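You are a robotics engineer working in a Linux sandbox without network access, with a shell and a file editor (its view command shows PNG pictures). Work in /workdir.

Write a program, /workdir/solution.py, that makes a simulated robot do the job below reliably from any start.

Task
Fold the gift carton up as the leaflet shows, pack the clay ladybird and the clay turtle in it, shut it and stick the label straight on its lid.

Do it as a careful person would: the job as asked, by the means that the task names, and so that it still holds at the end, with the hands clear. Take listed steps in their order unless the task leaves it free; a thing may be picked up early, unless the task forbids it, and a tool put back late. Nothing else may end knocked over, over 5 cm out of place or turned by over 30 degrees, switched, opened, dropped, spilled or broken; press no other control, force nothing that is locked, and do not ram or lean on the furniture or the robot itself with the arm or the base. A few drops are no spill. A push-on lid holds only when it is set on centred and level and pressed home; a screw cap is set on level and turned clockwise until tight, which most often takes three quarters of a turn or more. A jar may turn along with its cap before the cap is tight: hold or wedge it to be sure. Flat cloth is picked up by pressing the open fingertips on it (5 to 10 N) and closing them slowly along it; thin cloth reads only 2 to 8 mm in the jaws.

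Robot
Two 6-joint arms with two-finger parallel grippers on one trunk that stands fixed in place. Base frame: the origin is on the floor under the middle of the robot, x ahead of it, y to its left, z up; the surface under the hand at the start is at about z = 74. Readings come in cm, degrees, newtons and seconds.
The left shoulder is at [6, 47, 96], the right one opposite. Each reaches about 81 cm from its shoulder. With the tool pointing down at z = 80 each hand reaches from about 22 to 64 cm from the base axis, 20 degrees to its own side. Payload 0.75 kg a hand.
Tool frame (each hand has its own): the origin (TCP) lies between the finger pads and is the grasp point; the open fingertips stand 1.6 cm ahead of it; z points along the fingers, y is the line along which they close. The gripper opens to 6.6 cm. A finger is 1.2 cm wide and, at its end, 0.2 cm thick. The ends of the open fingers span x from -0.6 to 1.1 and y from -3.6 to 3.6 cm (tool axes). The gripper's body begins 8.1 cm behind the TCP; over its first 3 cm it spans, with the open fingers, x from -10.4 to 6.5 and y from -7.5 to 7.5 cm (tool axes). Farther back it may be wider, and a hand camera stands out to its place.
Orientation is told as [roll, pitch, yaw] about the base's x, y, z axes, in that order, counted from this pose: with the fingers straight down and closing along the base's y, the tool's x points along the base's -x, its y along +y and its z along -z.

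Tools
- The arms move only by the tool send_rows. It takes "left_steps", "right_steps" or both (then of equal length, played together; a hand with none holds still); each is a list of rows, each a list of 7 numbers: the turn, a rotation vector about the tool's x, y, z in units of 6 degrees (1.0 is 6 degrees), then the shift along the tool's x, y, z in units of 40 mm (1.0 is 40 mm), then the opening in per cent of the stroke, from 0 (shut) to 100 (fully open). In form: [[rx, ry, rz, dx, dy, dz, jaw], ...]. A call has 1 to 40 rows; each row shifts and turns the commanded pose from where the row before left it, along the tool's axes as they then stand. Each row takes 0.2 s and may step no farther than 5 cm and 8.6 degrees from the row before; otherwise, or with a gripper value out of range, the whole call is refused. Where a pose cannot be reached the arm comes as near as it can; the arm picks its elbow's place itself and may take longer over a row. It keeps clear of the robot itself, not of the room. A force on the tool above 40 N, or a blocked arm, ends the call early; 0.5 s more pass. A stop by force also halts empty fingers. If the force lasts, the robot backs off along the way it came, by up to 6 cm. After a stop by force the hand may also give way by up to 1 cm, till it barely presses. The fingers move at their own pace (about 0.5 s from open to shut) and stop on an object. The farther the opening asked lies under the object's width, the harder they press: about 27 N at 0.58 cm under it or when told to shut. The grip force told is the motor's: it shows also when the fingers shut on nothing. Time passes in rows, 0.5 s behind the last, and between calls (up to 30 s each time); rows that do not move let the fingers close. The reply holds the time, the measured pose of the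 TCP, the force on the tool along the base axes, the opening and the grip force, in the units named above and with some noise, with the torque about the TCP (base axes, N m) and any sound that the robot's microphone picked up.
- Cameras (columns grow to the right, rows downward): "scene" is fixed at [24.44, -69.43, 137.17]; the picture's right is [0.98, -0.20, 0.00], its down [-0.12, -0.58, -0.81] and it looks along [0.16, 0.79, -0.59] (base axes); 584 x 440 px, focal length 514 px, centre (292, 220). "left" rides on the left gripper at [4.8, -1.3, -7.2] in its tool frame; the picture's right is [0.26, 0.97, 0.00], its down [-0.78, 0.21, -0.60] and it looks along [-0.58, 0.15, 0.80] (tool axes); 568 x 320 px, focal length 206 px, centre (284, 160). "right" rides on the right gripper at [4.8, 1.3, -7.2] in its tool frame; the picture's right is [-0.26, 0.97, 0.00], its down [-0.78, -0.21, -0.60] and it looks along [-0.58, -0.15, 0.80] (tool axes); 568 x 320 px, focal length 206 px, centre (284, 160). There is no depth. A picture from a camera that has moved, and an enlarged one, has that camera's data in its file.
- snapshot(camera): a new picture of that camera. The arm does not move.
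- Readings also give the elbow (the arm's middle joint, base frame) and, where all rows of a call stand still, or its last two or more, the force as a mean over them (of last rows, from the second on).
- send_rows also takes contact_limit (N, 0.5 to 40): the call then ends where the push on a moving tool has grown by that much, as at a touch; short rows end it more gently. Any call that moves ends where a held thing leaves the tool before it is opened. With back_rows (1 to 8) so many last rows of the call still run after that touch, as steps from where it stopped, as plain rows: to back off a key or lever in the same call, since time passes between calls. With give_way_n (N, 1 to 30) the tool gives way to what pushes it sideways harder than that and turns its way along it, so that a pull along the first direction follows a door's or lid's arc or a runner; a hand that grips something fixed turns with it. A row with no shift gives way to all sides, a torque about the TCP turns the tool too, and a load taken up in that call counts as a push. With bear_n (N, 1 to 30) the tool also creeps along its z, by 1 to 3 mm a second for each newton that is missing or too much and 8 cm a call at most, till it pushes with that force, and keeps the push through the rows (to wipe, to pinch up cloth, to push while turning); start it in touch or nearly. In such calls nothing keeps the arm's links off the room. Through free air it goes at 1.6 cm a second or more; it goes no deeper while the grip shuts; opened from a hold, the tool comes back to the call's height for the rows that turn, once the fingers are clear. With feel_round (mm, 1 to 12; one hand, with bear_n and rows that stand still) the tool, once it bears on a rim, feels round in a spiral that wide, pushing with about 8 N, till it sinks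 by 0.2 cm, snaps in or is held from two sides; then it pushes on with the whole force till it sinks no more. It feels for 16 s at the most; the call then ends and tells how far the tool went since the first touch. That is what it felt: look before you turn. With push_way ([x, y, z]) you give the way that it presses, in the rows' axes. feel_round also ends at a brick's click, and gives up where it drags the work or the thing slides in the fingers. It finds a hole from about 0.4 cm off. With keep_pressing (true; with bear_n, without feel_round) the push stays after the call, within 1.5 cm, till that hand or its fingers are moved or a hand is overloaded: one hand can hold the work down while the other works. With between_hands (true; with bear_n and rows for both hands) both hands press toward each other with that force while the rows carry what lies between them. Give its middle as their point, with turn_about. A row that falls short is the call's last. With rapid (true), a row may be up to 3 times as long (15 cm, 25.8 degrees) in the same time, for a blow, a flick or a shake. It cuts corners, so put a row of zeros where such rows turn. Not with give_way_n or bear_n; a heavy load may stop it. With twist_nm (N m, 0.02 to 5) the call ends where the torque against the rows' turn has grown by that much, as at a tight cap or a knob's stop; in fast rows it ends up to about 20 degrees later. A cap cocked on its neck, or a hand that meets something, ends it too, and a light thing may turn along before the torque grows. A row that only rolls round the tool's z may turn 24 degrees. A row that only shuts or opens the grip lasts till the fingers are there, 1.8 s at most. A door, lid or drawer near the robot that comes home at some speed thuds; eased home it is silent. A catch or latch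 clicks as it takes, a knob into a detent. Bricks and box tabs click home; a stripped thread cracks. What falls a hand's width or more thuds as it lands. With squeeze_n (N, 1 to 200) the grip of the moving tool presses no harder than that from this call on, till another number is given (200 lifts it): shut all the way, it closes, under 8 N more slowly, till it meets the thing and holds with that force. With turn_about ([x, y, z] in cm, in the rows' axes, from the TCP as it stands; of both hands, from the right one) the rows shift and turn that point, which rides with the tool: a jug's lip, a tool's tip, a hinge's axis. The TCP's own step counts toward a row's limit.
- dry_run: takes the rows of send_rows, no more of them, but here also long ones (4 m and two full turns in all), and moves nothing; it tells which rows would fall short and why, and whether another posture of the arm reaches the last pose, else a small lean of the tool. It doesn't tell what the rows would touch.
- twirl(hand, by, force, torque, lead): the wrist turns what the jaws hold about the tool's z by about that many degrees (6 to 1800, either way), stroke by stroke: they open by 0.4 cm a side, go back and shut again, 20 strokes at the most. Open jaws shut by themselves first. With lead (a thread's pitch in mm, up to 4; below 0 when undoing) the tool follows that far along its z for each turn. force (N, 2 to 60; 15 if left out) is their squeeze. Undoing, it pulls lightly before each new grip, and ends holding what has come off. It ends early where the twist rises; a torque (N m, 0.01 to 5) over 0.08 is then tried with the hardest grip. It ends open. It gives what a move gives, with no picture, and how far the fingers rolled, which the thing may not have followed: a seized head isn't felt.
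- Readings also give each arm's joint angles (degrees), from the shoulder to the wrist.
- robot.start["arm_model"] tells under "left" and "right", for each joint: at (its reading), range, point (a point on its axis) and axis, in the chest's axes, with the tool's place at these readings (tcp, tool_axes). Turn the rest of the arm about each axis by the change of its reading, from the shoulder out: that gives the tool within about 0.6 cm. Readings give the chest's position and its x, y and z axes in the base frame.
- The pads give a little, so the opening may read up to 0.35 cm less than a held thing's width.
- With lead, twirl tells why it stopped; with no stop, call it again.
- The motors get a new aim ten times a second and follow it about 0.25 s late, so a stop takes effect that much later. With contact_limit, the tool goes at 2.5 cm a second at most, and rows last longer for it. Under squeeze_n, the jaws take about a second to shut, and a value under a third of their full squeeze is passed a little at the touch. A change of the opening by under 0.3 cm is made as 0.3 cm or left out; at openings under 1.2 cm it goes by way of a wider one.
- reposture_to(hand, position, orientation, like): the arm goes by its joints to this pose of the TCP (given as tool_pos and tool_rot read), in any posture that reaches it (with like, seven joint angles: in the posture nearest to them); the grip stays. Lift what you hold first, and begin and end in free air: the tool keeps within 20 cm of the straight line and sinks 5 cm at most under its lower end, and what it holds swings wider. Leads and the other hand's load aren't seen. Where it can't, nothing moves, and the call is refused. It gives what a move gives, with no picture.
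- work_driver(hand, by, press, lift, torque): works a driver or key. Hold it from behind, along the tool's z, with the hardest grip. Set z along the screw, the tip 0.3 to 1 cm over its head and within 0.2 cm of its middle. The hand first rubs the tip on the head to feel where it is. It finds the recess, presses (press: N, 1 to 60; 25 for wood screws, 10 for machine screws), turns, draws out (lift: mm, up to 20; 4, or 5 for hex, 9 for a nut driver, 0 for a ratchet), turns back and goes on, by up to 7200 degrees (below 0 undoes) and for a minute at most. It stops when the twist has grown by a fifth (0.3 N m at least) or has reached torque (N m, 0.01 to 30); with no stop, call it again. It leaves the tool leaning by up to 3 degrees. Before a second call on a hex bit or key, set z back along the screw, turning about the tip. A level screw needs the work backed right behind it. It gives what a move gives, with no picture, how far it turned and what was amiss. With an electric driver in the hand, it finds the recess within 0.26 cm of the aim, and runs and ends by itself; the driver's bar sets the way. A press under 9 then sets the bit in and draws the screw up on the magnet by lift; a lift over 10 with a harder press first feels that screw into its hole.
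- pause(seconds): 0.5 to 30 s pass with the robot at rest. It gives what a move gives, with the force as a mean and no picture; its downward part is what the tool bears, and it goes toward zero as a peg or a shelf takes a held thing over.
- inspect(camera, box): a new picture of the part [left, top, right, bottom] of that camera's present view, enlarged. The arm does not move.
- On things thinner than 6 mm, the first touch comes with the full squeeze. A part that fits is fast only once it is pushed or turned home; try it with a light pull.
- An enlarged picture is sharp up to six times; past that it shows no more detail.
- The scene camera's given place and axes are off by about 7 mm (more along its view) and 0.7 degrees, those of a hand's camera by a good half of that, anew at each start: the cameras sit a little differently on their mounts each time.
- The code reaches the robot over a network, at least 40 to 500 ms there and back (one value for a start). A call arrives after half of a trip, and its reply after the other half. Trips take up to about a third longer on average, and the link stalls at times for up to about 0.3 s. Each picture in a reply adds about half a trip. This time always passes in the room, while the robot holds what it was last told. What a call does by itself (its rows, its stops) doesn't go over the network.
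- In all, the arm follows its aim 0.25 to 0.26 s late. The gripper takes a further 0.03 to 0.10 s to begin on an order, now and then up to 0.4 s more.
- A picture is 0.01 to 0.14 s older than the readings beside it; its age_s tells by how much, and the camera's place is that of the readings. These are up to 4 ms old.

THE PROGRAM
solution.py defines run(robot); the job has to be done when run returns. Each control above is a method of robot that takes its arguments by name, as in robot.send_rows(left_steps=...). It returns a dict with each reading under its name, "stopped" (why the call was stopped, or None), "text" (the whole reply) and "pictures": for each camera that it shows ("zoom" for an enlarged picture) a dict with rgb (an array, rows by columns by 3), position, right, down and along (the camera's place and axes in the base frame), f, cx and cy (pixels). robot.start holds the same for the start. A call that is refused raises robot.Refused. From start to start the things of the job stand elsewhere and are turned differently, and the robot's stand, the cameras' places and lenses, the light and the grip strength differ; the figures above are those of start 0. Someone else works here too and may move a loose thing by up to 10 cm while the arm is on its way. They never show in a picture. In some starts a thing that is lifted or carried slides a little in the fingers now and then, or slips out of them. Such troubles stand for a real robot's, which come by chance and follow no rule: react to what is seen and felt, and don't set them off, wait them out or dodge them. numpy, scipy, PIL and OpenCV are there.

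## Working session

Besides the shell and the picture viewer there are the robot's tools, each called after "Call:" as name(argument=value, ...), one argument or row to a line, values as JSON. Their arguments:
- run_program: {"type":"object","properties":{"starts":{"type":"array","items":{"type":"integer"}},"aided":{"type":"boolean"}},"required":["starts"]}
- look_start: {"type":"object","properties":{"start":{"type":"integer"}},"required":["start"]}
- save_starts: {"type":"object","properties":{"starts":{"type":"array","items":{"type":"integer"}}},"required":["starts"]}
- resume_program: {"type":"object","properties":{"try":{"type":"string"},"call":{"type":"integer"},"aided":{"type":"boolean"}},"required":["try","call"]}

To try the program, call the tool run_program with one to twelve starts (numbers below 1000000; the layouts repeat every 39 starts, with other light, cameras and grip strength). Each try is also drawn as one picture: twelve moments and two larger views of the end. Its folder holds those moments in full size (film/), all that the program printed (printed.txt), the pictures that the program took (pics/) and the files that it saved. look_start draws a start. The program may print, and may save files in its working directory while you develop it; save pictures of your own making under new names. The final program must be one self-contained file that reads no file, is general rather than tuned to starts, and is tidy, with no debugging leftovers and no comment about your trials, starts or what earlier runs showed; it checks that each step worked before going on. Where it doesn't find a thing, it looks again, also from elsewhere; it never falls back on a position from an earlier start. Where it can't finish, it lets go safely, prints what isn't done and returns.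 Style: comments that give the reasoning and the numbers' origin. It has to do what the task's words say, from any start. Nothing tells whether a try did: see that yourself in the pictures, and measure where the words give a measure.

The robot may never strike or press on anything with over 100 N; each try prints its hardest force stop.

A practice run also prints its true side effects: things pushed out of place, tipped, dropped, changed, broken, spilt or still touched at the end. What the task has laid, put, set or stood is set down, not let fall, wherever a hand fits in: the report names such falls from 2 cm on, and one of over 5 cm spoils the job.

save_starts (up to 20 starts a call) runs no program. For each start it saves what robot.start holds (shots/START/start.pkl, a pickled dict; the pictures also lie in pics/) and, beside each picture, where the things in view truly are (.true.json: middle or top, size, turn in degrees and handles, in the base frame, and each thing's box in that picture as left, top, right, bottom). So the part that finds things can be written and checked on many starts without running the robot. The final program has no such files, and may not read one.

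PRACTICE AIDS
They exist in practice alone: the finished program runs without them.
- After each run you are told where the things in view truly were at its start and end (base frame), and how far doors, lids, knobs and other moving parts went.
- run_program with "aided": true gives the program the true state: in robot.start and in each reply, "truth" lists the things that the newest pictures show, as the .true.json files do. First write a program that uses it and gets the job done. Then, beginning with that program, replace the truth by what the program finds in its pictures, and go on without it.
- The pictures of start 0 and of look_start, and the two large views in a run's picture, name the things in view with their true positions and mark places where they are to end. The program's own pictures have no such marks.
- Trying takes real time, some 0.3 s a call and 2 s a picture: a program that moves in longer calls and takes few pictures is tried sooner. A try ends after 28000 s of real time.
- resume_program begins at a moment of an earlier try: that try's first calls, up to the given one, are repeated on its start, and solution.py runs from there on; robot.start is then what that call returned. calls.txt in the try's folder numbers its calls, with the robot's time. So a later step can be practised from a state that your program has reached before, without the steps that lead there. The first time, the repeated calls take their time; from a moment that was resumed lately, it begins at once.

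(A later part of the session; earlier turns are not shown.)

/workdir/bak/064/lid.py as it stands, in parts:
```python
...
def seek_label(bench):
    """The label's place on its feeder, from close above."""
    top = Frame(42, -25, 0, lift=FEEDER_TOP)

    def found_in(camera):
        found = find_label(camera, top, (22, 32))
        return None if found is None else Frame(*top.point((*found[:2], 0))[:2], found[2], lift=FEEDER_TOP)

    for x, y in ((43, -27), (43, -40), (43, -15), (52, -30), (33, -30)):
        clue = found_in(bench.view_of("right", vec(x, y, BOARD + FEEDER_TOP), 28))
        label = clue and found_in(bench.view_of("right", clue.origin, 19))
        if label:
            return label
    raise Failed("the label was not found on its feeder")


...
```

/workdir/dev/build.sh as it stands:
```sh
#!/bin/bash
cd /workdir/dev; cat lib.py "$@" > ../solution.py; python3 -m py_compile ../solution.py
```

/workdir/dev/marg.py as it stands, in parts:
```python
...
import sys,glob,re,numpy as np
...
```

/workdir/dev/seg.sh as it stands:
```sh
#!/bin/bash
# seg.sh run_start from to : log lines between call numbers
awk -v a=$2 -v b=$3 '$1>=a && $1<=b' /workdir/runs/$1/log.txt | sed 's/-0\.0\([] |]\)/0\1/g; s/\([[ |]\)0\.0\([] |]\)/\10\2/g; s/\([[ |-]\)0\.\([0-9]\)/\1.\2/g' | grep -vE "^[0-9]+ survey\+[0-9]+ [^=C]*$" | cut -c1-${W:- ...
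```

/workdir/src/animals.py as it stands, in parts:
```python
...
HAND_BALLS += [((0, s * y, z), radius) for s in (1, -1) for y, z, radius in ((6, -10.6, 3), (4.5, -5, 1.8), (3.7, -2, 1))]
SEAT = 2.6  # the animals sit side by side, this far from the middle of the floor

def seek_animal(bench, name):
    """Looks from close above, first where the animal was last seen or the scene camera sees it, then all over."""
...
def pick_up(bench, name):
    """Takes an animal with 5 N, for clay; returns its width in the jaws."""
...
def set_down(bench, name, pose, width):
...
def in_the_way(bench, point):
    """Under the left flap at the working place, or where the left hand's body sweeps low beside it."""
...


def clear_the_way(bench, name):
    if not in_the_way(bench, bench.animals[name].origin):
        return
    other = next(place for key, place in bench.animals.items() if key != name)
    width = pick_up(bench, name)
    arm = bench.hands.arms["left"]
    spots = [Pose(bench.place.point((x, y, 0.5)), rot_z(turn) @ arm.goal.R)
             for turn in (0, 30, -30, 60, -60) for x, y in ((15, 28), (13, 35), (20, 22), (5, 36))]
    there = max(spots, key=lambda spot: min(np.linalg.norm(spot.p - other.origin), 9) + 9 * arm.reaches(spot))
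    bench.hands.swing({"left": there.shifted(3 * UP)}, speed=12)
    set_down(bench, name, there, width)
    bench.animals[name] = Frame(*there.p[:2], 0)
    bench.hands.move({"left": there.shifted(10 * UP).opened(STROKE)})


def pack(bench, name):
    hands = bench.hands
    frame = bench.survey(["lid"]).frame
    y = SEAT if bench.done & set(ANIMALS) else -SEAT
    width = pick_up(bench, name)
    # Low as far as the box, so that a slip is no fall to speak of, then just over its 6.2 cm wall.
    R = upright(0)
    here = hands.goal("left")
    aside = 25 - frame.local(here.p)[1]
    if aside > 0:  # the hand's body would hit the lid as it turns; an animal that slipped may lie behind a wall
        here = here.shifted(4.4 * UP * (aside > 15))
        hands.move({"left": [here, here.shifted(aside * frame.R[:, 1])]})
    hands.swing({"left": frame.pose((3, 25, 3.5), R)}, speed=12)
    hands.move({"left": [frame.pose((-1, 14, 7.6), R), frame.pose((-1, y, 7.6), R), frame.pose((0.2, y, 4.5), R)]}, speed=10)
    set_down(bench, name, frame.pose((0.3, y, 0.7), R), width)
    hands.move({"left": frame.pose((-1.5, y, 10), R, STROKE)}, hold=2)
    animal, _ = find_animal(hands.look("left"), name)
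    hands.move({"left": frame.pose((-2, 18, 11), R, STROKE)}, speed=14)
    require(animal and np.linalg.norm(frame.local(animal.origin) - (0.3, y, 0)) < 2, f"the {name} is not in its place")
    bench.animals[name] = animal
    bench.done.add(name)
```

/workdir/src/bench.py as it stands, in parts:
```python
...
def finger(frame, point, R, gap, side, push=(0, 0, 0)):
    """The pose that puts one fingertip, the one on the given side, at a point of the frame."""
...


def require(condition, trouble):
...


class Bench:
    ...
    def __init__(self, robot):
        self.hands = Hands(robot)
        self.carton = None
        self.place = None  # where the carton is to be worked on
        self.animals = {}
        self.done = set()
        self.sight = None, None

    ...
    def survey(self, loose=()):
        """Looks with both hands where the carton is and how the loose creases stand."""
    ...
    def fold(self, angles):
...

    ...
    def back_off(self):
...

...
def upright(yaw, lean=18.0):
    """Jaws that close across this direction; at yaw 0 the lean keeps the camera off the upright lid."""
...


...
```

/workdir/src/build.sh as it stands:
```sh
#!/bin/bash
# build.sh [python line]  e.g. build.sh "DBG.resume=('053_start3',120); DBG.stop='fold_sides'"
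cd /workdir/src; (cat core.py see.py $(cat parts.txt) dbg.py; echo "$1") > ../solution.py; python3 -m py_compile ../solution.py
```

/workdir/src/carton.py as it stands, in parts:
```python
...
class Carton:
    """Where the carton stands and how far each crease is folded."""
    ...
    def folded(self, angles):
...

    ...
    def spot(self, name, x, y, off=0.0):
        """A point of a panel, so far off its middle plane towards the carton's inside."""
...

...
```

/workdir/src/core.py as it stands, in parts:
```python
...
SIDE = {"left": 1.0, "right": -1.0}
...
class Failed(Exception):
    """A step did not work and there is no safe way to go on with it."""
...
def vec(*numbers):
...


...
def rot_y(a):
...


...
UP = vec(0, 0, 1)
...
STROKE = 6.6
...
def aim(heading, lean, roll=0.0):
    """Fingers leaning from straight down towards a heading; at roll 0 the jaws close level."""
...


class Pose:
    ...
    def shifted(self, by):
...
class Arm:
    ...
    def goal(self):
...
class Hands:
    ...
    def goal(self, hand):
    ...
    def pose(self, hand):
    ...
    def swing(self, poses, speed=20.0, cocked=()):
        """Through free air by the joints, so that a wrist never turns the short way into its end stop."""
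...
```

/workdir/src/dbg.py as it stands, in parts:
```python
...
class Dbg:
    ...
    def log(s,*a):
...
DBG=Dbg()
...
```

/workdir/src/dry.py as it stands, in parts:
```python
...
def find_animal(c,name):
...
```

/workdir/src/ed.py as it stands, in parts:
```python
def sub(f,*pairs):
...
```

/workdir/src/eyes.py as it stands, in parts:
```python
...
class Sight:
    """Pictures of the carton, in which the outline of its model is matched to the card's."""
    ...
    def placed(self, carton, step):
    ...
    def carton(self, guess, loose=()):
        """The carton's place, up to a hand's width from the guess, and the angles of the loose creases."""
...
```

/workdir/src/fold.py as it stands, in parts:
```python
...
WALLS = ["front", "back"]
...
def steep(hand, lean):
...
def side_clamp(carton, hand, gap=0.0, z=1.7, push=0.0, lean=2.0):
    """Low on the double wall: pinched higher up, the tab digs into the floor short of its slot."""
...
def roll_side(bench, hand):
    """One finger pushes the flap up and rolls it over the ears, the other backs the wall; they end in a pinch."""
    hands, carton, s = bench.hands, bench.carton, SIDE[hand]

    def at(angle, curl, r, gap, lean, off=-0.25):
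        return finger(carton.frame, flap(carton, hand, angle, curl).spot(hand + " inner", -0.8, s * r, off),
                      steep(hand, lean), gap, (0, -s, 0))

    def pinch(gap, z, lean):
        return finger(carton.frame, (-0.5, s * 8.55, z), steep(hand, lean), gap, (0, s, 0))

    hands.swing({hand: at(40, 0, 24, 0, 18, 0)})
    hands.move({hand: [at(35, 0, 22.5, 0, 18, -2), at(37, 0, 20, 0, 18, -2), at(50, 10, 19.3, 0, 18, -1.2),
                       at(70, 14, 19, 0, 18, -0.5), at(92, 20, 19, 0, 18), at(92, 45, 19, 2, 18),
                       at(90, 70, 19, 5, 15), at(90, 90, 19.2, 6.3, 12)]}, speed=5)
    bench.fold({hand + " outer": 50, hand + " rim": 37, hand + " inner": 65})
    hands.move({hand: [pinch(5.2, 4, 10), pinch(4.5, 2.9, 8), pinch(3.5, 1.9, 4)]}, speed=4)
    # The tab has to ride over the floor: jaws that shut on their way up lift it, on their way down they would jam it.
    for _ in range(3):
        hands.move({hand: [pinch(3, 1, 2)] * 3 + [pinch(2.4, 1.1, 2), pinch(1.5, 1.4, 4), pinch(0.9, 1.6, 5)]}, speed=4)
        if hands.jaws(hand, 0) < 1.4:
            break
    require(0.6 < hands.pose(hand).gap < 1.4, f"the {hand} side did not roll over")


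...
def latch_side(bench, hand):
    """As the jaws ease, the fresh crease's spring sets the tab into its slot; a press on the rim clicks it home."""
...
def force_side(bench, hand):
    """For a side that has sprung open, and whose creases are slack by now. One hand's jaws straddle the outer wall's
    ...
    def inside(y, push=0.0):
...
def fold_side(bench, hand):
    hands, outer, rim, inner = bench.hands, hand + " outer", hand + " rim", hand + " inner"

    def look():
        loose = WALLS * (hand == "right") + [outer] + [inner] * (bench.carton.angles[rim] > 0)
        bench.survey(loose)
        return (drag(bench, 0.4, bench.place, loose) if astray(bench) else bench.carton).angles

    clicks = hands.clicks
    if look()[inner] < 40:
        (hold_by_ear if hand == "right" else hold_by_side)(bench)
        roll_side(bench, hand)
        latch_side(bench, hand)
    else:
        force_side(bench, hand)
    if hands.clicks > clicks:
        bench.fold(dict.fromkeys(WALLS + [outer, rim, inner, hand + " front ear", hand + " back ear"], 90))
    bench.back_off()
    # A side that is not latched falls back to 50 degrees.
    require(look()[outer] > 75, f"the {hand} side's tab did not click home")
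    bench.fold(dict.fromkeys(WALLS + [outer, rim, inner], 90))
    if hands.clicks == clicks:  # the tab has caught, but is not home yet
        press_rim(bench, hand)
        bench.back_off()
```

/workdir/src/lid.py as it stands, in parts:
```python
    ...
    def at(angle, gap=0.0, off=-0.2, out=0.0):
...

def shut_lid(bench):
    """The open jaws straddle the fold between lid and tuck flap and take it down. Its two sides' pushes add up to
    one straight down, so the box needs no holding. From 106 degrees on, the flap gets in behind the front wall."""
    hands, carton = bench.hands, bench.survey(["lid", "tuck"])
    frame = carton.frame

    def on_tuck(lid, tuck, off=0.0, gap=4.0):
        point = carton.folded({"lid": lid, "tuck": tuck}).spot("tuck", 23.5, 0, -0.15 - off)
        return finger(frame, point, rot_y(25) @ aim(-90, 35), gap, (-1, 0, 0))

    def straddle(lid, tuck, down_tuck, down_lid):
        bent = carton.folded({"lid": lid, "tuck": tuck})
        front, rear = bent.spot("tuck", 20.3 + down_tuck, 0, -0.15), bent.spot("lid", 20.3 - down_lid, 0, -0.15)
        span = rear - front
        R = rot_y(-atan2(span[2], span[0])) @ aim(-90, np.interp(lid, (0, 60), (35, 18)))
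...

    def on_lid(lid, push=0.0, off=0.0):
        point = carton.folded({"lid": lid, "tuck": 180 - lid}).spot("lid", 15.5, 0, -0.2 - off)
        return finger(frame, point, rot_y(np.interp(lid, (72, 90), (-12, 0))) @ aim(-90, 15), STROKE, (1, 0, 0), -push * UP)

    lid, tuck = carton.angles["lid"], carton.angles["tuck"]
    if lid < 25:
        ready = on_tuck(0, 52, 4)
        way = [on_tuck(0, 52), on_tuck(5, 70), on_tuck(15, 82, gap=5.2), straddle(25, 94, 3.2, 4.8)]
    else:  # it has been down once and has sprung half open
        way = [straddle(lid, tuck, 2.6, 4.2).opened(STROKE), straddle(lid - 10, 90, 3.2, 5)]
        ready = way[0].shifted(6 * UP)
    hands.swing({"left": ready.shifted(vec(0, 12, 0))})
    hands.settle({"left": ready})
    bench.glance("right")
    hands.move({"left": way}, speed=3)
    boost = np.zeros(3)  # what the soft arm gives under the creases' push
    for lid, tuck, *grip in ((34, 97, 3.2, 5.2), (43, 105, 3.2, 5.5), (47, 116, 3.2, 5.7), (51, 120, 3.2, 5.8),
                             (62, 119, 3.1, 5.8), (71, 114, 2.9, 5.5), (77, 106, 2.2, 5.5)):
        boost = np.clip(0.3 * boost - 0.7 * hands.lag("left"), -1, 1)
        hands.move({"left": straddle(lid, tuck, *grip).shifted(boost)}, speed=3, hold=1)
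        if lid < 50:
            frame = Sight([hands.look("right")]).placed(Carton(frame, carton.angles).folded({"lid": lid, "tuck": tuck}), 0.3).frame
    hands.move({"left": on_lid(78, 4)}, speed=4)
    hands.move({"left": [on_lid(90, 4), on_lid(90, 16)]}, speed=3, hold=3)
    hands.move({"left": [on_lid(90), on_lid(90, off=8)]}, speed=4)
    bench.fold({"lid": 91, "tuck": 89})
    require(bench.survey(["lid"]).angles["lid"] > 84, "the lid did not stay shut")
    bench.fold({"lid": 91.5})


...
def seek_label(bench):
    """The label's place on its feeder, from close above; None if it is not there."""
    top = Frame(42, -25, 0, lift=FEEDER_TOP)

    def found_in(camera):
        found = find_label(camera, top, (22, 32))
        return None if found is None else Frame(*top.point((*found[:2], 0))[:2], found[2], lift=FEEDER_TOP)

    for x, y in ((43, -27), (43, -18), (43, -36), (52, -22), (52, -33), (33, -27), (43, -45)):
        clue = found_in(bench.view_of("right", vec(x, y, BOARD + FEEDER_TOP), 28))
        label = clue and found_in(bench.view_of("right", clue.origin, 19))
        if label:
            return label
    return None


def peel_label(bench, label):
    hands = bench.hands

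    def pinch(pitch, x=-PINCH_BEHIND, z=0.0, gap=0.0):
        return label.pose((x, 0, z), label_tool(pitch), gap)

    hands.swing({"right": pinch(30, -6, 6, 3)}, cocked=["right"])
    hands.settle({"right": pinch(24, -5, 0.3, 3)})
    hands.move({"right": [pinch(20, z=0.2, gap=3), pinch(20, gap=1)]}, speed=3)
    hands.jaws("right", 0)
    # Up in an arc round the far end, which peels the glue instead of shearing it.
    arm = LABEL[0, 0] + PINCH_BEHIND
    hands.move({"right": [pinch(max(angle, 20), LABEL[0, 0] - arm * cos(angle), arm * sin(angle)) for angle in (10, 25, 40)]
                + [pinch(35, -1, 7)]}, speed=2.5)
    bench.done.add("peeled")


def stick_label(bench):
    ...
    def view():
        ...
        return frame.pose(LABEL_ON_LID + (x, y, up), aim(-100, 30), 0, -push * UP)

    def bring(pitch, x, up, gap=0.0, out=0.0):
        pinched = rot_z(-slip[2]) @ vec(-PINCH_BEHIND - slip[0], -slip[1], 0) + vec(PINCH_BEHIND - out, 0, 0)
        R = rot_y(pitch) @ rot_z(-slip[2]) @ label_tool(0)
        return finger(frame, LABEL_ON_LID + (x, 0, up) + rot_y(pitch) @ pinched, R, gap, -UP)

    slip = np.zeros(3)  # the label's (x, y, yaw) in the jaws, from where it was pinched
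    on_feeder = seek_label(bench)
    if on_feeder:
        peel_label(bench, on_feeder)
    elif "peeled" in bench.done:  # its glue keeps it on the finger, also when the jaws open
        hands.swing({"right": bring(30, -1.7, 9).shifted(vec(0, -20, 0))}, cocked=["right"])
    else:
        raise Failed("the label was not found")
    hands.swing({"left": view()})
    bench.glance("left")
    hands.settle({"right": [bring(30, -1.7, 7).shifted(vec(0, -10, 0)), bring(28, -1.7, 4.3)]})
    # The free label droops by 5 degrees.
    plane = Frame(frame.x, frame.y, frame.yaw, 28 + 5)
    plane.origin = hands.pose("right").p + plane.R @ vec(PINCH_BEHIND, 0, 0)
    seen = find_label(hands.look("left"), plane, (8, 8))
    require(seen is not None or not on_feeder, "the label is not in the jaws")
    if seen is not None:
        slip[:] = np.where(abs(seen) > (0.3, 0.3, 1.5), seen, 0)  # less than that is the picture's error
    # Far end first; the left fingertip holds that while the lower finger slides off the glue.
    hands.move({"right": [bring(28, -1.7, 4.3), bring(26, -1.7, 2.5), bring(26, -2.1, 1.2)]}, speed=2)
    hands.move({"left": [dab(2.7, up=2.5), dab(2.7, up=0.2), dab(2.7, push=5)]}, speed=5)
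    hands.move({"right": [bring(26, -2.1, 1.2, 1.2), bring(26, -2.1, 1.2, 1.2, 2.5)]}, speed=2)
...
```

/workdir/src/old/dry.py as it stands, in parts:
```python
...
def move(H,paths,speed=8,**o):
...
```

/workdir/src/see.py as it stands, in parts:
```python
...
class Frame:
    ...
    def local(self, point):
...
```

```bash
cd /workdir; python3 dev/marg.py '065*'; cat src/dry.py | head -95; cat src/d.sh; cat src/ed.py
```

```text
065_41 ear x2 w82/80 r76(82/85) l80 rims 91/95 | 44/109:0.5,2.2 48/116:1.0,1.4 59/116:0.9,-0.3 | F 32
065_47 ear x2 w82/79 r74(82/84) l80 rims 90/95 | 41/114:1.0,2.5 51/114:0.7,1.0 60/114:0.7,-0.4 | F 32
065_58 ear x2 w81/79 r72(81/81) l81 rims 88/95 | 44/112:0.7,2.1 48/114:0.8,1.4 58/115:0.8,-0.1 | F 31
065_60 ear x2 w81/78 r75(81/86) l81 rims 91/95 | 43/116:1.1,2.1 49/116:1.0,1.2 61/116:0.9,-0.6 | F 30
065_62 ear x2 w81/80 r75(81/84) l81 rims 87/95 | 42/116:1.2,2.2 52/116:0.9,0.8 62/116:0.9,-0.7 | F 31
065_63 ear x2 w81/79 r72(81/82) l79 rims 88/95 | 46/108:0.3,1.9 50/116:0.9,1.1 61/116:0.9,-0.6 | F 0
065_65 ear x2 w82/78 r77(82/85) l80 rims 94/90 | 46/111:0.6,1.8 50/116:0.9,1.1 60/116:0.9,-0.4 | F 32
065_67 ear x2 w83/79 r77(83/86) l80 rims 92/95 | 44/116:1.1,2.0 53/116:0.9,0.6 63/116:0.9,-0.9 | F 0
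065_71 ear x2 w84/79 r78(84/84) l81 rims 93/94 | 42/115:1.1,2.3 45/115:1.0,1.8 56/115:0.8,0.2 | F 31
065_72 ear x2 w83/78 r74(83/80) l81 rims 90/95 | 47/116:1.0,1.5 56/116:0.9,0.2 63/116:0.9,-0.9 | F 35
# offline run of the whole job with perfect arms: reach + clearance. usage: dry.py starts...
import sys; sys.path.insert(0,'/workdir/src')
import env,geo,traceback
from geo import *
LAY=pickle.load(open('/workdir/dev/lay.pkl','rb')); ST={}; QS={}; OUT={}
def hull(V): return ConvexHull(V).equations
PARTS={}
def hparts(h,gap):
    k=(h,round(gap*2))
    if k not in PARTS: PARTS[k]={n:(cloud(V-TIP,.8),hull(V-TIP)) for n,V in parts(h,k[1]/2).items()}
    return PARTS[k]
FORE=cloud(box((-2.5,2.5),(-3,3),(0,30)),1.5),hull(box((-2.5,2.5),(-3,3),(0,30)))
def dist(e,P): return (P@e[:,:3].T+e[:,3]).max(1).min()
def chk(qs,gaps,free):
    B=ST['B']; out={}; W={}
    for h in HANDS:
        a=B.hands.arms[h]; q=qs[h]; p=a.pose_at(q,gaps[h]); W[h]={n:(c@p.R.T+p.p,e,p.R,p.p) for n,(c,e) in hparts(h,gaps[h]).items()}
        up=rot_z(q[0])@rot_y(q[1]); fo=up@rot_y(q[2]); el=a.shoulder+up@UPPER_ARM; W[h]['fore']=(FORE[0]@fo.T+el,FORE[1],fo,el)
    R=dict(ST['room'])
    for n,F in B.animals.items():
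        if n not in B.done and n!=ST.get('held'): V=F.point(box((-2.7,2.7),(-2,2),(0,1.8))); R[n]=(cloud(V,1.5),hull(V))
    K=B.carton
    if K is not ST.get('K'): ST['K']=K; ST['pc']=np.concatenate([K.frame.point(PC[n][::2]@K.place(n)[0].T+K.place(n)[1]) for n in PANELS])
    for h in ST['moving']:
        for n,(c,e,Rm,p) in W[h].items():
            if n[:2] not in('f+','f-') or free: out[h[0]+'.'+n+'/board']=c[:,2].min()-BOARD
            for m,(mc,me) in R.items():
                d=dist(me,c)
                if d<8: out[h[0]+'.'+n+'/'+m]=min(d,dist(e,(mc-p)@Rm))-(2.3 if m=='stand' else 0)
            if free: out[h[0]+'.'+n+'/carton']=dist(e,(ST['pc']-p)@Rm)
    for n,(c,e,Rm,p) in W['left'].items():
        for m,(c2,e2,R2,p2) in W['right'].items():
            if np.linalg.norm(c.mean(0)-c2.mean(0))<26: out['l.%s/r.%s'%(n,m)]=min(dist(e,(c2-p)@Rm),dist(e2,(c-p2)@R2))-.5
    return out
def play(H,ways,hold=0,**o):
    st=traceback.extract_stack(); free=st[-2].name=='turn_joints'
    w=next((f for f in st[::-1] if f.filename not in('core.py',__file__) and f.name not in('take_hold',)),st[0]); tag='%s:%d'%(w.name,w.lineno)
    if w.name in('survey','view_of','back_off'): w=next(f for f in st[::-1] if f.filename not in('core.py','bench.py',__file__)); tag+='<%s:%d'%(w.name,w.lineno)
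    n=max(map(len,ways.values())); ST['moving']=list(ways); ST['t']+=.2*(n+hold)+.8; last=None
    def rec(k,v): d=OUT.setdefault(tag,{}).setdefault(k,{}); d[ST['s']]=min(v,d.get(ST['s'],99))
    for i in range(n):
        for h,way in ways.items():
            a=H.arms[h]; q,g,push=way[min(i,len(way)-1)]
            if abs(q-a.joints).max()>40: rec(h[0]+' JUMP',-abs(q-a.joints).max())
            a.joints,a.gap,a.push=q,g,push
            if not free: QS.setdefault((w.name,h[0]),[]).append(q)
            for k,m in (('q1',70-q[1]),('q2lo',q[2]-25),('q2hi',174-q[2]),('q3',165-abs(q[3])),('q4lo',q[4]+102),('q4hi',123-q[4]),('q4=0',abs(q[4])-8),('q5',182-abs(q[5]))):
                if m<0: rec(h[0]+' '+k,m)
        qs={h:H.arms[h].joints for h in HANDS}; Q=np.r_[qs['left'],qs['right']]
        if i==n-1 or last is None or abs(Q-last).max()>5:
            last=Q
            for k,v in chk(qs,{h:H.arms[h].gap for h in HANDS},free).items():
                if v<.7: rec(k,v)
def reposture(H,h,q): pass
def jaws(H,h,g,**k): H.arms[h].gap=g; ST['t']+=1.5; return 3.7 if k.get('squeeze')==5 else .9
Hands.play=play; Hands.reposture=reposture; Hands.jaws=jaws; Arm.learn=lambda *a:None; Hands.pose=Hands.goal
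Sight.placed=lambda S,k,*a:k; env.get_under_ear=lambda B:B.hands.move({"right":env.at_ear_edge(B.carton,0)})
for m in ('look','call'): setattr(Hands,m,lambda *a,**k:None)
Sight.__init__=lambda *a:None; Bench.match=lambda B,*a,**k:B.carton; Bench.glance=lambda *a:None
_sv=Bench.survey
def survey(B,*a,**k): B.sight=None,None; return _sv(B,*a,**k)
Bench.survey=survey
env.require=lambda *a:None
def find_animal(c,name):
    t=LAY[ST['s']]['clay '+name]
    return ST['B'].animals.get(name) or Frame(*t['centre'][:2],t.get('yaw',0)),True
env.find_animal=find_animal
_pu=env.pick_up
def pick_up(B,name): ST['held']=name; return _pu(B,name)
env.pick_up=pick_up
env.find_label=lambda c,plane,reach:(np.r_[plane.local(vec(ST['C'][0]+10.5,ST['C'][1]-32,82.1))[:2],0] if reach[0]>20 else np.zeros(3))
env.calibrate=lambda H:Frame(*ST['C'],0)
_pr=env.press_rim
def press_rim(B,h): _pr(B,h); B.hands.clicks+=1
env.press_rim=press_rim
class Robot:
    class Refused(Exception): pass
for s in map(int,sys.argv[1:]):
    r=Robot(); r.start=pickle.load(open('/workdir/shots/%d/start.pkl'%s,'rb')); B=Bench(r); C=LAY[s]['gift carton']['centre'][:2]
    rm=room(C); rm['leaflet']=box((C[0]+31,C[0]+40),(C[1]-16,C[1]+16),(74,95))
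    ST.update(B=B,s=s,C=C,t=0,room={m:(cloud(V,1.5),hull(V)) for m,V in rm.items()})
    QS.clear()
    for _,step,*a in env.STEPS:
        ST['held']=None; step(B,*a)
        if step.__name__=='fold_side':
            K=B.carton; B.fold({a[0]+' outer':48,a[0]+' rim':37,a[0]+' inner':70}); env.force_side(B,*a); B.carton=K; B.back_off(); B.hands.swing({h:B.lookout(h) for h in HANDS})
    for k,Q in QS.items():
        if re.search(os.environ.get('Q','^$'),k[0]): print(s,*k,' '.join('%d..%d'%v for v in zip(np.min(Q,0)[1:],np.max(Q,0)[1:])))
for tag,d in OUT.items():
  if re.search(os.environ.get('T','.'),tag):
    print(tag,'; '.join('%s %.1f@%d'%(k,min(v.values()),min(v,key=v.get))+('x%d'%len(v) if len(v)>1 else '') for k,v in d.items())[:300])
print('t',ST['t'])
python3 dry.py "$@" 2>&1 | grep -v "^[a-z_]*:[0-9]* \([lr].[a-z0-9]*/stand -\?0[^;]*;* *\)*$"
def sub(f,*pairs):
    f='/workdir/src/'+f; s=open(f).read()
    for a,b in zip(pairs[::2],pairs[1::2]):
        if isinstance(a,tuple):
            assert s.count(a[0])==1,(f,a[0],s.count(a[0])); i=s.index(a[0]); j=s.index(a[1],i) if a[1] else len(s); s=s[:i]+b+s[j:]
        else:
            assert s.count(a)==1,(f,a,s.count(a)); s=s.replace(a,b)
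    open(f,'w').write(s)
```

```bash
cd /workdir; n=$(grep 'FAULT drop' runs/066_start74/log.txt | awk '{print $1}'); W=170 dev/seg.sh 066_start74 $((n-4)) $((n+12)); echo; grep -hE 'set_down' runs/065_start{41,47,58,60}/log.txt | cut -c1-130 | head -40; ls runs/066_start74/film | head -20
```

```text
218 pick_up+11 l[-5.1 32.7 .5|.1 0 .1|g6.58] 
219 pick_up+12 l[-5.2 32.7 .3|.1 0 -.1|g3.72] 
220 pick_up+15 l[-5.3 32.7 3.4|-.1 .1 0|g3.72] 
221 pack+12 l[3.0 25.0 3.4|0 0 -.1|g3.72] 
222 pack+13 l[.3 2.7 4.5|.1 .1 0|g3.71] 
222 ## FAULT drop
223 set_down+2 l[-1.1 3.3 1.5|.1 -.3 .6|g3.71]  C[34.5 1.2 74.7 -4.0 0]
224 set_down+5 l[-1.1 3.4 1.5|.1 -.2 .6|g3.89] 
225 set_down+6 l[-1.2 3.7 5.6|0 .1 -.3|g3.89]  C[34.3 1.7 78.9 -4.0 1.0]
225 ## Upset set_down+3 slipped
226 let_go+9 l[-2.3 7.8 20.7|.1 -.1 -.1|g3.93] bw=89 C[33.2 5.8 93.9 -3.0 2.0]
227 survey+4 l[.7 18.3 21.5|-.1 -.1 -.2|g3.93] r[-.8 -18.3 21.7|-.1 .1 0|g6.60]  C[37.9 18.9 94.4 8.0 34.0]
229 >> fit .2s 44.9 22.3 -28.4 moved 9.5 21.6 -30.8 err 6.97 3.40 -36.40 mis .103 lid -19/-0
230 view_of+9 l[-19.8 3.0 24.4|-.1 -.1 0|g3.93]  C[29.8 36.8 97.4 -22.0 9.0]
231 >> turtle None False true 26.5 34.2 98.3 -32.0
232 >> turtle None False true 26.5 34.2 98.3 -32.0
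233 view_of+9 l[-3.4 6.6 24.4|.1 .2 0|g3.93]  C[45.7 32.1 97.4 -16.0 10.0]
234 >> turtle None False true 42.7 29.2 98.2 -27.0

44 set_down+2 l[17.1 29.6 0.3|-0.3 0.3 -0.2|g3.76] 
45 set_down+5 l[17.3 29.5 0.2|-0.2 0.2 -0.3|g4.64] 
46 set_down+6 l[17.6 29.4 5.6|0.1 0.0 0.1|g4.64] 
57 set_down+2 l[7.5 37.6 0.5|-0.1 0.2 0.0|g3.76] 
58 set_down+5 l[7.4 37.7 0.5|-0.1 0.2 -0.0|g4.67] 
59 set_down+6 l[7.6 37.6 5.5|0.1 0.1 -0.0|g4.67] 
234 set_down+2 l[0.1 -2.6 0.6|-0.2 -0.0 -0.1|g3.72] 
235 set_down+5 l[0.1 -2.6 0.5|-0.2 0.0 -0.2|g4.64] 
236 set_down+6 l[0.3 -2.7 5.8|-0.0 -0.1 0.1|g4.64] 
255 set_down+2 l[0.2 2.6 0.8|-0.1 -0.0 0.1|g3.76] 
256 set_down+5 l[0.2 2.6 0.8|-0.1 -0.0 0.1|g4.64] 
257 set_down+6 l[0.2 2.7 5.6|-0.1 0.1 -0.1|g4.64] 
42 set_down+2 l[14.3 36.6 0.8|0.1 0.1 0.3|g3.73] 
43 set_down+5 l[14.2 36.5 0.6|-0.0 0.1 0.1|g4.62] 
44 set_down+6 l[14.2 36.5 5.7|0.0 0.1 0.2|g4.62] 
238 set_down+2 l[0.3 -2.7 0.6|-0.0 -0.1 -0.1|g3.75] 
239 set_down+5 l[0.4 -2.7 0.6|0.1 -0.1 -0.1|g4.65] 
240 set_down+6 l[0.3 -2.8 6.0|0.0 -0.2 0.3|g4.65] 
258 set_down+2 l[0.4 2.7 0.6|0.1 0.1 -0.1|g3.75]  C[35.0 7.9 74.7 0.0 0.0]
259 set_down+5 l[0.4 2.6 0.6|0.1 -0.0 -0.1|g4.65] bw=89
260 set_down+6 l[0.6 2.7 5.6|0.3 0.1 -0.1|g4.65] 
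44 set_down+2 l[22.6 31.6 0.4|-0.1 0.1 -0.1|g3.72] 
45 set_down+5 l[22.5 31.6 0.4|-0.2 0.1 -0.1|g4.62] 
46 set_down+6 l[22.7 31.5 5.5|0.1 -0.0 0.0|g4.62] 
219 set_down+2 l[0.2 -2.3 0.6|-0.1 0.3 -0.1|g3.72] 
220 set_down+5 l[0.3 -2.3 0.4|-0.0 0.3 -0.3|g4.62]  C[35.2 0.1 74.7 2.0 0.0]
221 set_down+6 l[0.3 -2.5 5.8|0.0 0.1 0.1|g4.62] 
246 set_down+2 l[0.1 2.8 0.5|-0.2 0.2 -0.2|g3.78] 
247 set_down+5 l[0.1 2.8 0.4|-0.3 0.2 -0.3|g4.62] 
248 set_down+6 l[0.1 2.5 5.7|-0.1 -0.1 -0.0|g4.65] 
204 set_down+2 l[0.0 -2.4 0.4|-0.3 0.2 -0.3|g3.71] 
205 set_down+5 l[-0.0 -2.4 0.4|-0.3 0.2 -0.3|g4.61] 
206 set_down+6 l[0.2 -2.7 5.5|-0.1 -0.1 -0.2|g4.61] 
224 set_down+2 l[0.3 2.5 0.6|-0.0 -0.1 -0.1|g3.74] 
225 set_down+5 l[0.2 2.5 0.6|-0.1 -0.1 -0.1|g4.64] 
226 set_down+6 l[0.2 2.6 5.4|-0.1 0.0 -0.3|g4.64] 
00_0s.png
01_35s.png
02_67s.png
03_97s.png
04_124s.png
05_161s.png
06_208s.png
07_260s.png
08_326s.png
09_435s.png
10_545s.png
11_654s.png
```

```bash
cd /workdir/src; cat > /tmp/e1.py <<'EOF'
from ed import sub
sub('fold.py',
'''    hands.swing({hand: at(40, 0, 24, 0, 18, 0)})
    hands.move({hand: [at(35, 0, 22.5, 0, 18, -2), at(37, 0, 20, 0, 18, -2), at(50, 10, 19.3, 0, 18, -1.2),
                       at(70, 14, 19, 0, 18, -0.5), at(92, 20, 19, 0, 18), at(92, 45, 19, 2, 18),
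                       at(90, 70, 19, 5, 15), at(90, 90, 19.2, 6.3, 12)]}, speed=5)
''','''    def behind(angle, lean, off=0.0):
        point = carton.folded({hand + " outer": angle}).spot(hand + " outer", -0.5, s * 13.1, -0.25 - off)
        return finger(carton.frame, point, steep(hand, lean), 6.3, (0, s, 0))

    if carton.angles[hand + " inner"] < 40:
        hands.swing({hand: at(40, 0, 24, 0, 18, 0)})
        hands.move({hand: [at(35, 0, 22.5, 0, 18, -2), at(37, 0, 20, 0, 18, -2), at(50, 10, 19.3, 0, 18, -1.2),
                           at(70, 14, 19, 0, 18, -0.5), at(92, 20, 19, 0, 18), at(92, 45, 19, 2, 18),
                           at(90, 70, 19, 5, 15), at(90, 90, 19.2, 6.3, 12)]}, speed=5)
    else:  # a side that has sprung open is still curled, so the open jaws come down over it
        start = min(carton.angles[hand + " outer"], 88)
        lean = np.interp(start, (50, 88), (36, 18))
        hands.swing({hand: behind(start, lean, 1.2).shifted(7 * UP)})
        hands.move({hand: [behind(start, lean, 1.2), behind(start, lean), behind((start + 90) / 2, (lean + 18) / 2),
                           behind(90, 15)]}, speed=4)
''',
('    clicks = hands.clicks\n    if look()',None),
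'''    def clicked():  # each tab clicks once as it goes home, the right one first
        return hands.clicks > (hand == "left")

    if look()[outer] < 75 or not clicked():
        (hold_by_ear if hand == "right" else hold_by_side)(bench)
        roll_side(bench, hand)
        latch_side(bench, hand)
    if clicked():
        bench.fold(square)
    bench.back_off()
    # A side that is not latched falls back to 50 degrees.
    require(look()[outer] > 75 and clicked(), f"the {hand} side's tab did not click home")
    bench.fold(square)
''',
'''hand + " rim", hand + " inner"

    def look():''','''hand + " rim", hand + " inner"
    square = dict.fromkeys(WALLS + [outer, rim, inner, hand + " front ear", hand + " back ear"], 90)

    def look():''')
sub('lid.py',
('    on_feeder = seek_label(bench)\n','    hands.swing({"left": view()})'),'    peel_label(bench, seek_label(bench))\n',
'require(seen is not None or not on_feeder, "the label is not in the jaws")','require(seen is not None or hands.pose("right").gap > 0, "the label is not in the jaws")',
'    bench.done.add("peeled")\n','',
'from close above; None if it is not there."""','from close above."""',
'''        if label:
            return label
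    return None
''','''        if label:
            return label
    raise Failed("the label was not found")
''')
sub('animals.py',
'''    hands = bench.hands
    animal = seek_animal(bench, name)
    R = upright(*animal_grip''','''    hands, animal = bench.hands, bench.animals[name]
    R = upright(*animal_grip''',
'''    if not in_the_way(bench, bench.animals[name].origin):
        return
''','''    if not (in_the_way(bench, bench.animals[name].origin) and in_the_way(bench, seek_animal(bench, name).origin)):
        return
''',
('def pack(bench, name):',None),
'''def put_in(bench, name, y):
    """Returns where the animal is seen to lie afterwards."""
    hands, frame = bench.hands, bench.carton.frame
    width = pick_up(bench, name)
    # Low as far as the box, then just over its 6.2 cm wall.
    R = upright(0)
    here = hands.goal("left")
    aside = 25 - frame.local(here.p)[1]
    if aside > 0:  # the hand's body would hit the lid as it turns; an animal that slipped may lie behind a wall
        here = here.shifted(4.4 * UP * (aside > 15))
        hands.move({"left": [here, here.shifted(aside * frame.R[:, 1])]})
    hands.swing({"left": frame.pose((3, 25, 3.5), R)}, speed=12)
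    hands.move({"left": [frame.pose(point, R) for point in ((-1, 14, 7.6), (-1, y, 7.6), (0.2, y, 4.5))]}, speed=10)
    set_down(bench, name, frame.pose((0.3, y, 0.7), R), width)
    hands.move({"left": frame.pose((-1.5, y, 10), R, STROKE)}, hold=2)
    animal, _ = find_animal(hands.look("left"), name)
    bench.animals[name] = animal or frame
    hands.move({"left": frame.pose((-2, 18, 11), R, STROKE)}, speed=14)
    return animal


def pack(bench, name):
    frame, y = bench.survey(["lid"]).frame, SEATS[name]

    def is_seated(animal):
        return animal and np.linalg.norm(frame.local(animal.origin) - (0.3, y, 0)) < 2

    require(is_seated(seek_animal(bench, name)) or is_seated(put_in(bench, name, y)), f"the {name} is not in its place")
''',
'SEAT = 2.6  # the animals sit side by side, this far from the middle of the floor','SEATS = {"ladybird": -2.6, "turtle": 2.6}  # side by side: y from the middle of the floor')
sub('bench.py','        self.done = set()\n','')
sub('lid.py',
'''def shut_lid(bench):
    """The open jaws straddle''','''def tuck_in(bench):
    """The open jaws straddle''',
'''    hands, carton = bench.hands, bench.survey(["lid", "tuck"])
    frame = carton.frame

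    def on_tuck''','''    hands, carton, frame = bench.hands, bench.carton, bench.carton.frame

    def on_tuck''',
('    def on_lid(lid, push','    hands.swing({"left": ready.shifted'),
'''    start = max(carton.angles["lid"] - 4, 0)  # the picture's angle may be that much too high
    ready = on_tuck(start, 52, 4)
''',
'''    hands.move({"left": way}, speed=3)
''','''    hands.move({"left": [on_tuck(start, 52), on_tuck(max(start, 5), 70), on_tuck(max(start, 15), 82, gap=5.2),
                         straddle(max(start, 25), 94, 3.2, 4.8)]}, speed=3)
''',
('            frame = Sight([hands.look("right")])','    hands.move({"left": on_lid(78, 4)}'),
'''            frame = Sight([hands.look("right")]).placed(bench.fold({"lid": lid, "tuck": tuck}), 0.3).frame
            bench.carton = Carton(frame, bench.carton.angles)


def shut_lid(bench):
    hands, angles = bench.hands, bench.survey(["lid", "tuck"]).angles

    def on_lid(lid, push=0.0, off=0.0):
        point = bench.carton.folded({"lid": lid}).spot("lid", 15.5, 0, -0.2 - off)
        R = rot_y(np.interp(lid, (72, 90), (-12, 0))) @ aim(-90, 15)
        return finger(bench.carton.frame, point, R, STROKE, (1, 0, 0), -push * UP)

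    # Once it has been down, a free lid springs back to about 50 degrees; it stays lower only with its flap inside.
    if angles["lid"] < 40:
        tuck_in(bench)
    elif angles["tuck"] < 75:
        raise Failed("the tuck flap is outside, and the lid's crease is too slack to bend it against")
    else:
        hands.swing({"left": on_lid(78, off=9)})
''',
'''    require(bench.survey(["lid"]).angles["lid"] > 84, "the lid did not stay shut")''','''    require(bench.survey(["lid"]).angles["lid"] > 84, "the lid did not stay shut")''')
sub('dry.py',"if n not in B.done and n!=ST.get('held')","if abs(B.carton.frame.local(F.origin)[1])>9 and n not in ST['done'] and n!=ST.get('held')",
"        ST['held']=None; step(B,*a)\n","        ST['held']=None; step(B,*a)\n        if step.__name__=='pack': ST['done'].add(a[0])\n",
"ST.update(B=B,","ST.update(done=set(),B=B,",
"env.force_side(B,*a);","(env.hold_by_ear if a[0]=='right' else env.hold_by_side)(B); env.roll_side(B,*a); env.latch_side(B,*a); B.hands.clicks-=1;")
EOF
PYTHONPATH=.:$PYTHONPATH python3 /tmp/e1.py && grep -n "bench.done\|\.done" *.py | grep -v dry; T='roll_side|tuck_in|shut_lid|put_in' ./d.sh 4 3 0 38
```

```text
roll_side:285 l.rail/r.rail 0.2@3x4; l q5 -60.9@38x2
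roll_side:288 l.rail/r.rail 0.2@4x4; l q5 -63.5@38x2
roll_side:274 l q5 -11.0@4
roll_side:275 l q5 -24.1@4x2
roll_side:282 l q5 -52.1@0x4; r q5 -39.6@3x3
roll_side:281 r q5 -1.8@3; l q5 -14.7@0x2
t 907.7000000000004
```

```bash
cd /workdir/src; cat > /tmp/e2.py <<'EOF'
from ed import sub
sub('fold.py',
('    def behind(angle, lean, off=0.0):','    if carton.angles[hand + " inner"] < 40:'),
'''    def behind(angle, off=0.0):
        point = carton.folded({hand + " outer": angle}).spot(hand + " outer", -0.5, s * 13.3, -0.25) + vec(0, s * off, 0)
        return finger(carton.frame, point, steep(hand, 12), 6.3, (0, s, 0))

''',
('        lean = np.interp(start, (50, 88), (36, 18))','    bench.fold({hand + " outer": 50'),
'''        hands.swing({hand: behind(start, 1).shifted(7 * UP)})
        hands.move({hand: [behind(start, 1), behind(start), behind((start + 90) / 2), behind(90)]}, speed=4)
''')
EOF
PYTHONPATH=.:$PYTHONPATH python3 /tmp/e2.py; T='roll_side|tuck_in|shut_lid|put_in' ./d.sh 4 3 0 38
cat > ../dev/sab2.py <<'EOF'
_S=int(re.search(r'start(\d+)',os.getcwd())[1]) if 'start' in os.getcwd() else 0
_once=set()
def _first(k):
    if k in _once: return False
    _once.add(k); DBG.log('## FAULT',k); return True
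_ls=latch_side
def latch_side(bench,hand):
    if hand==('left' if _S%2 else 'right') and _first('latch'):
        s=SIDE[hand]; c=bench.carton
        bench.hands.move({hand:[side_clamp(c,hand,1,z=3),side_clamp(c,hand,1,z=4.5),side_clamp(c,hand,5,z=5).shifted(vec(0,3*s,0)),side_clamp(c,hand,6,z=10).shifted(vec(0,3*s,0))]})
    else: _ls(bench,hand)
DBG.stop='pack ladybird'
EOF
./build.sh "$(cat ../dev/sab2.py)"
```

```text
roll_side:283 l.rail/r.rail 0.2@3x4
roll_side:286 l.rail/r.rail 0.2@4x4
roll_side:274 l q5 -11.0@4
roll_side:275 l q5 -24.1@4x2
t 895.1000000000005
```

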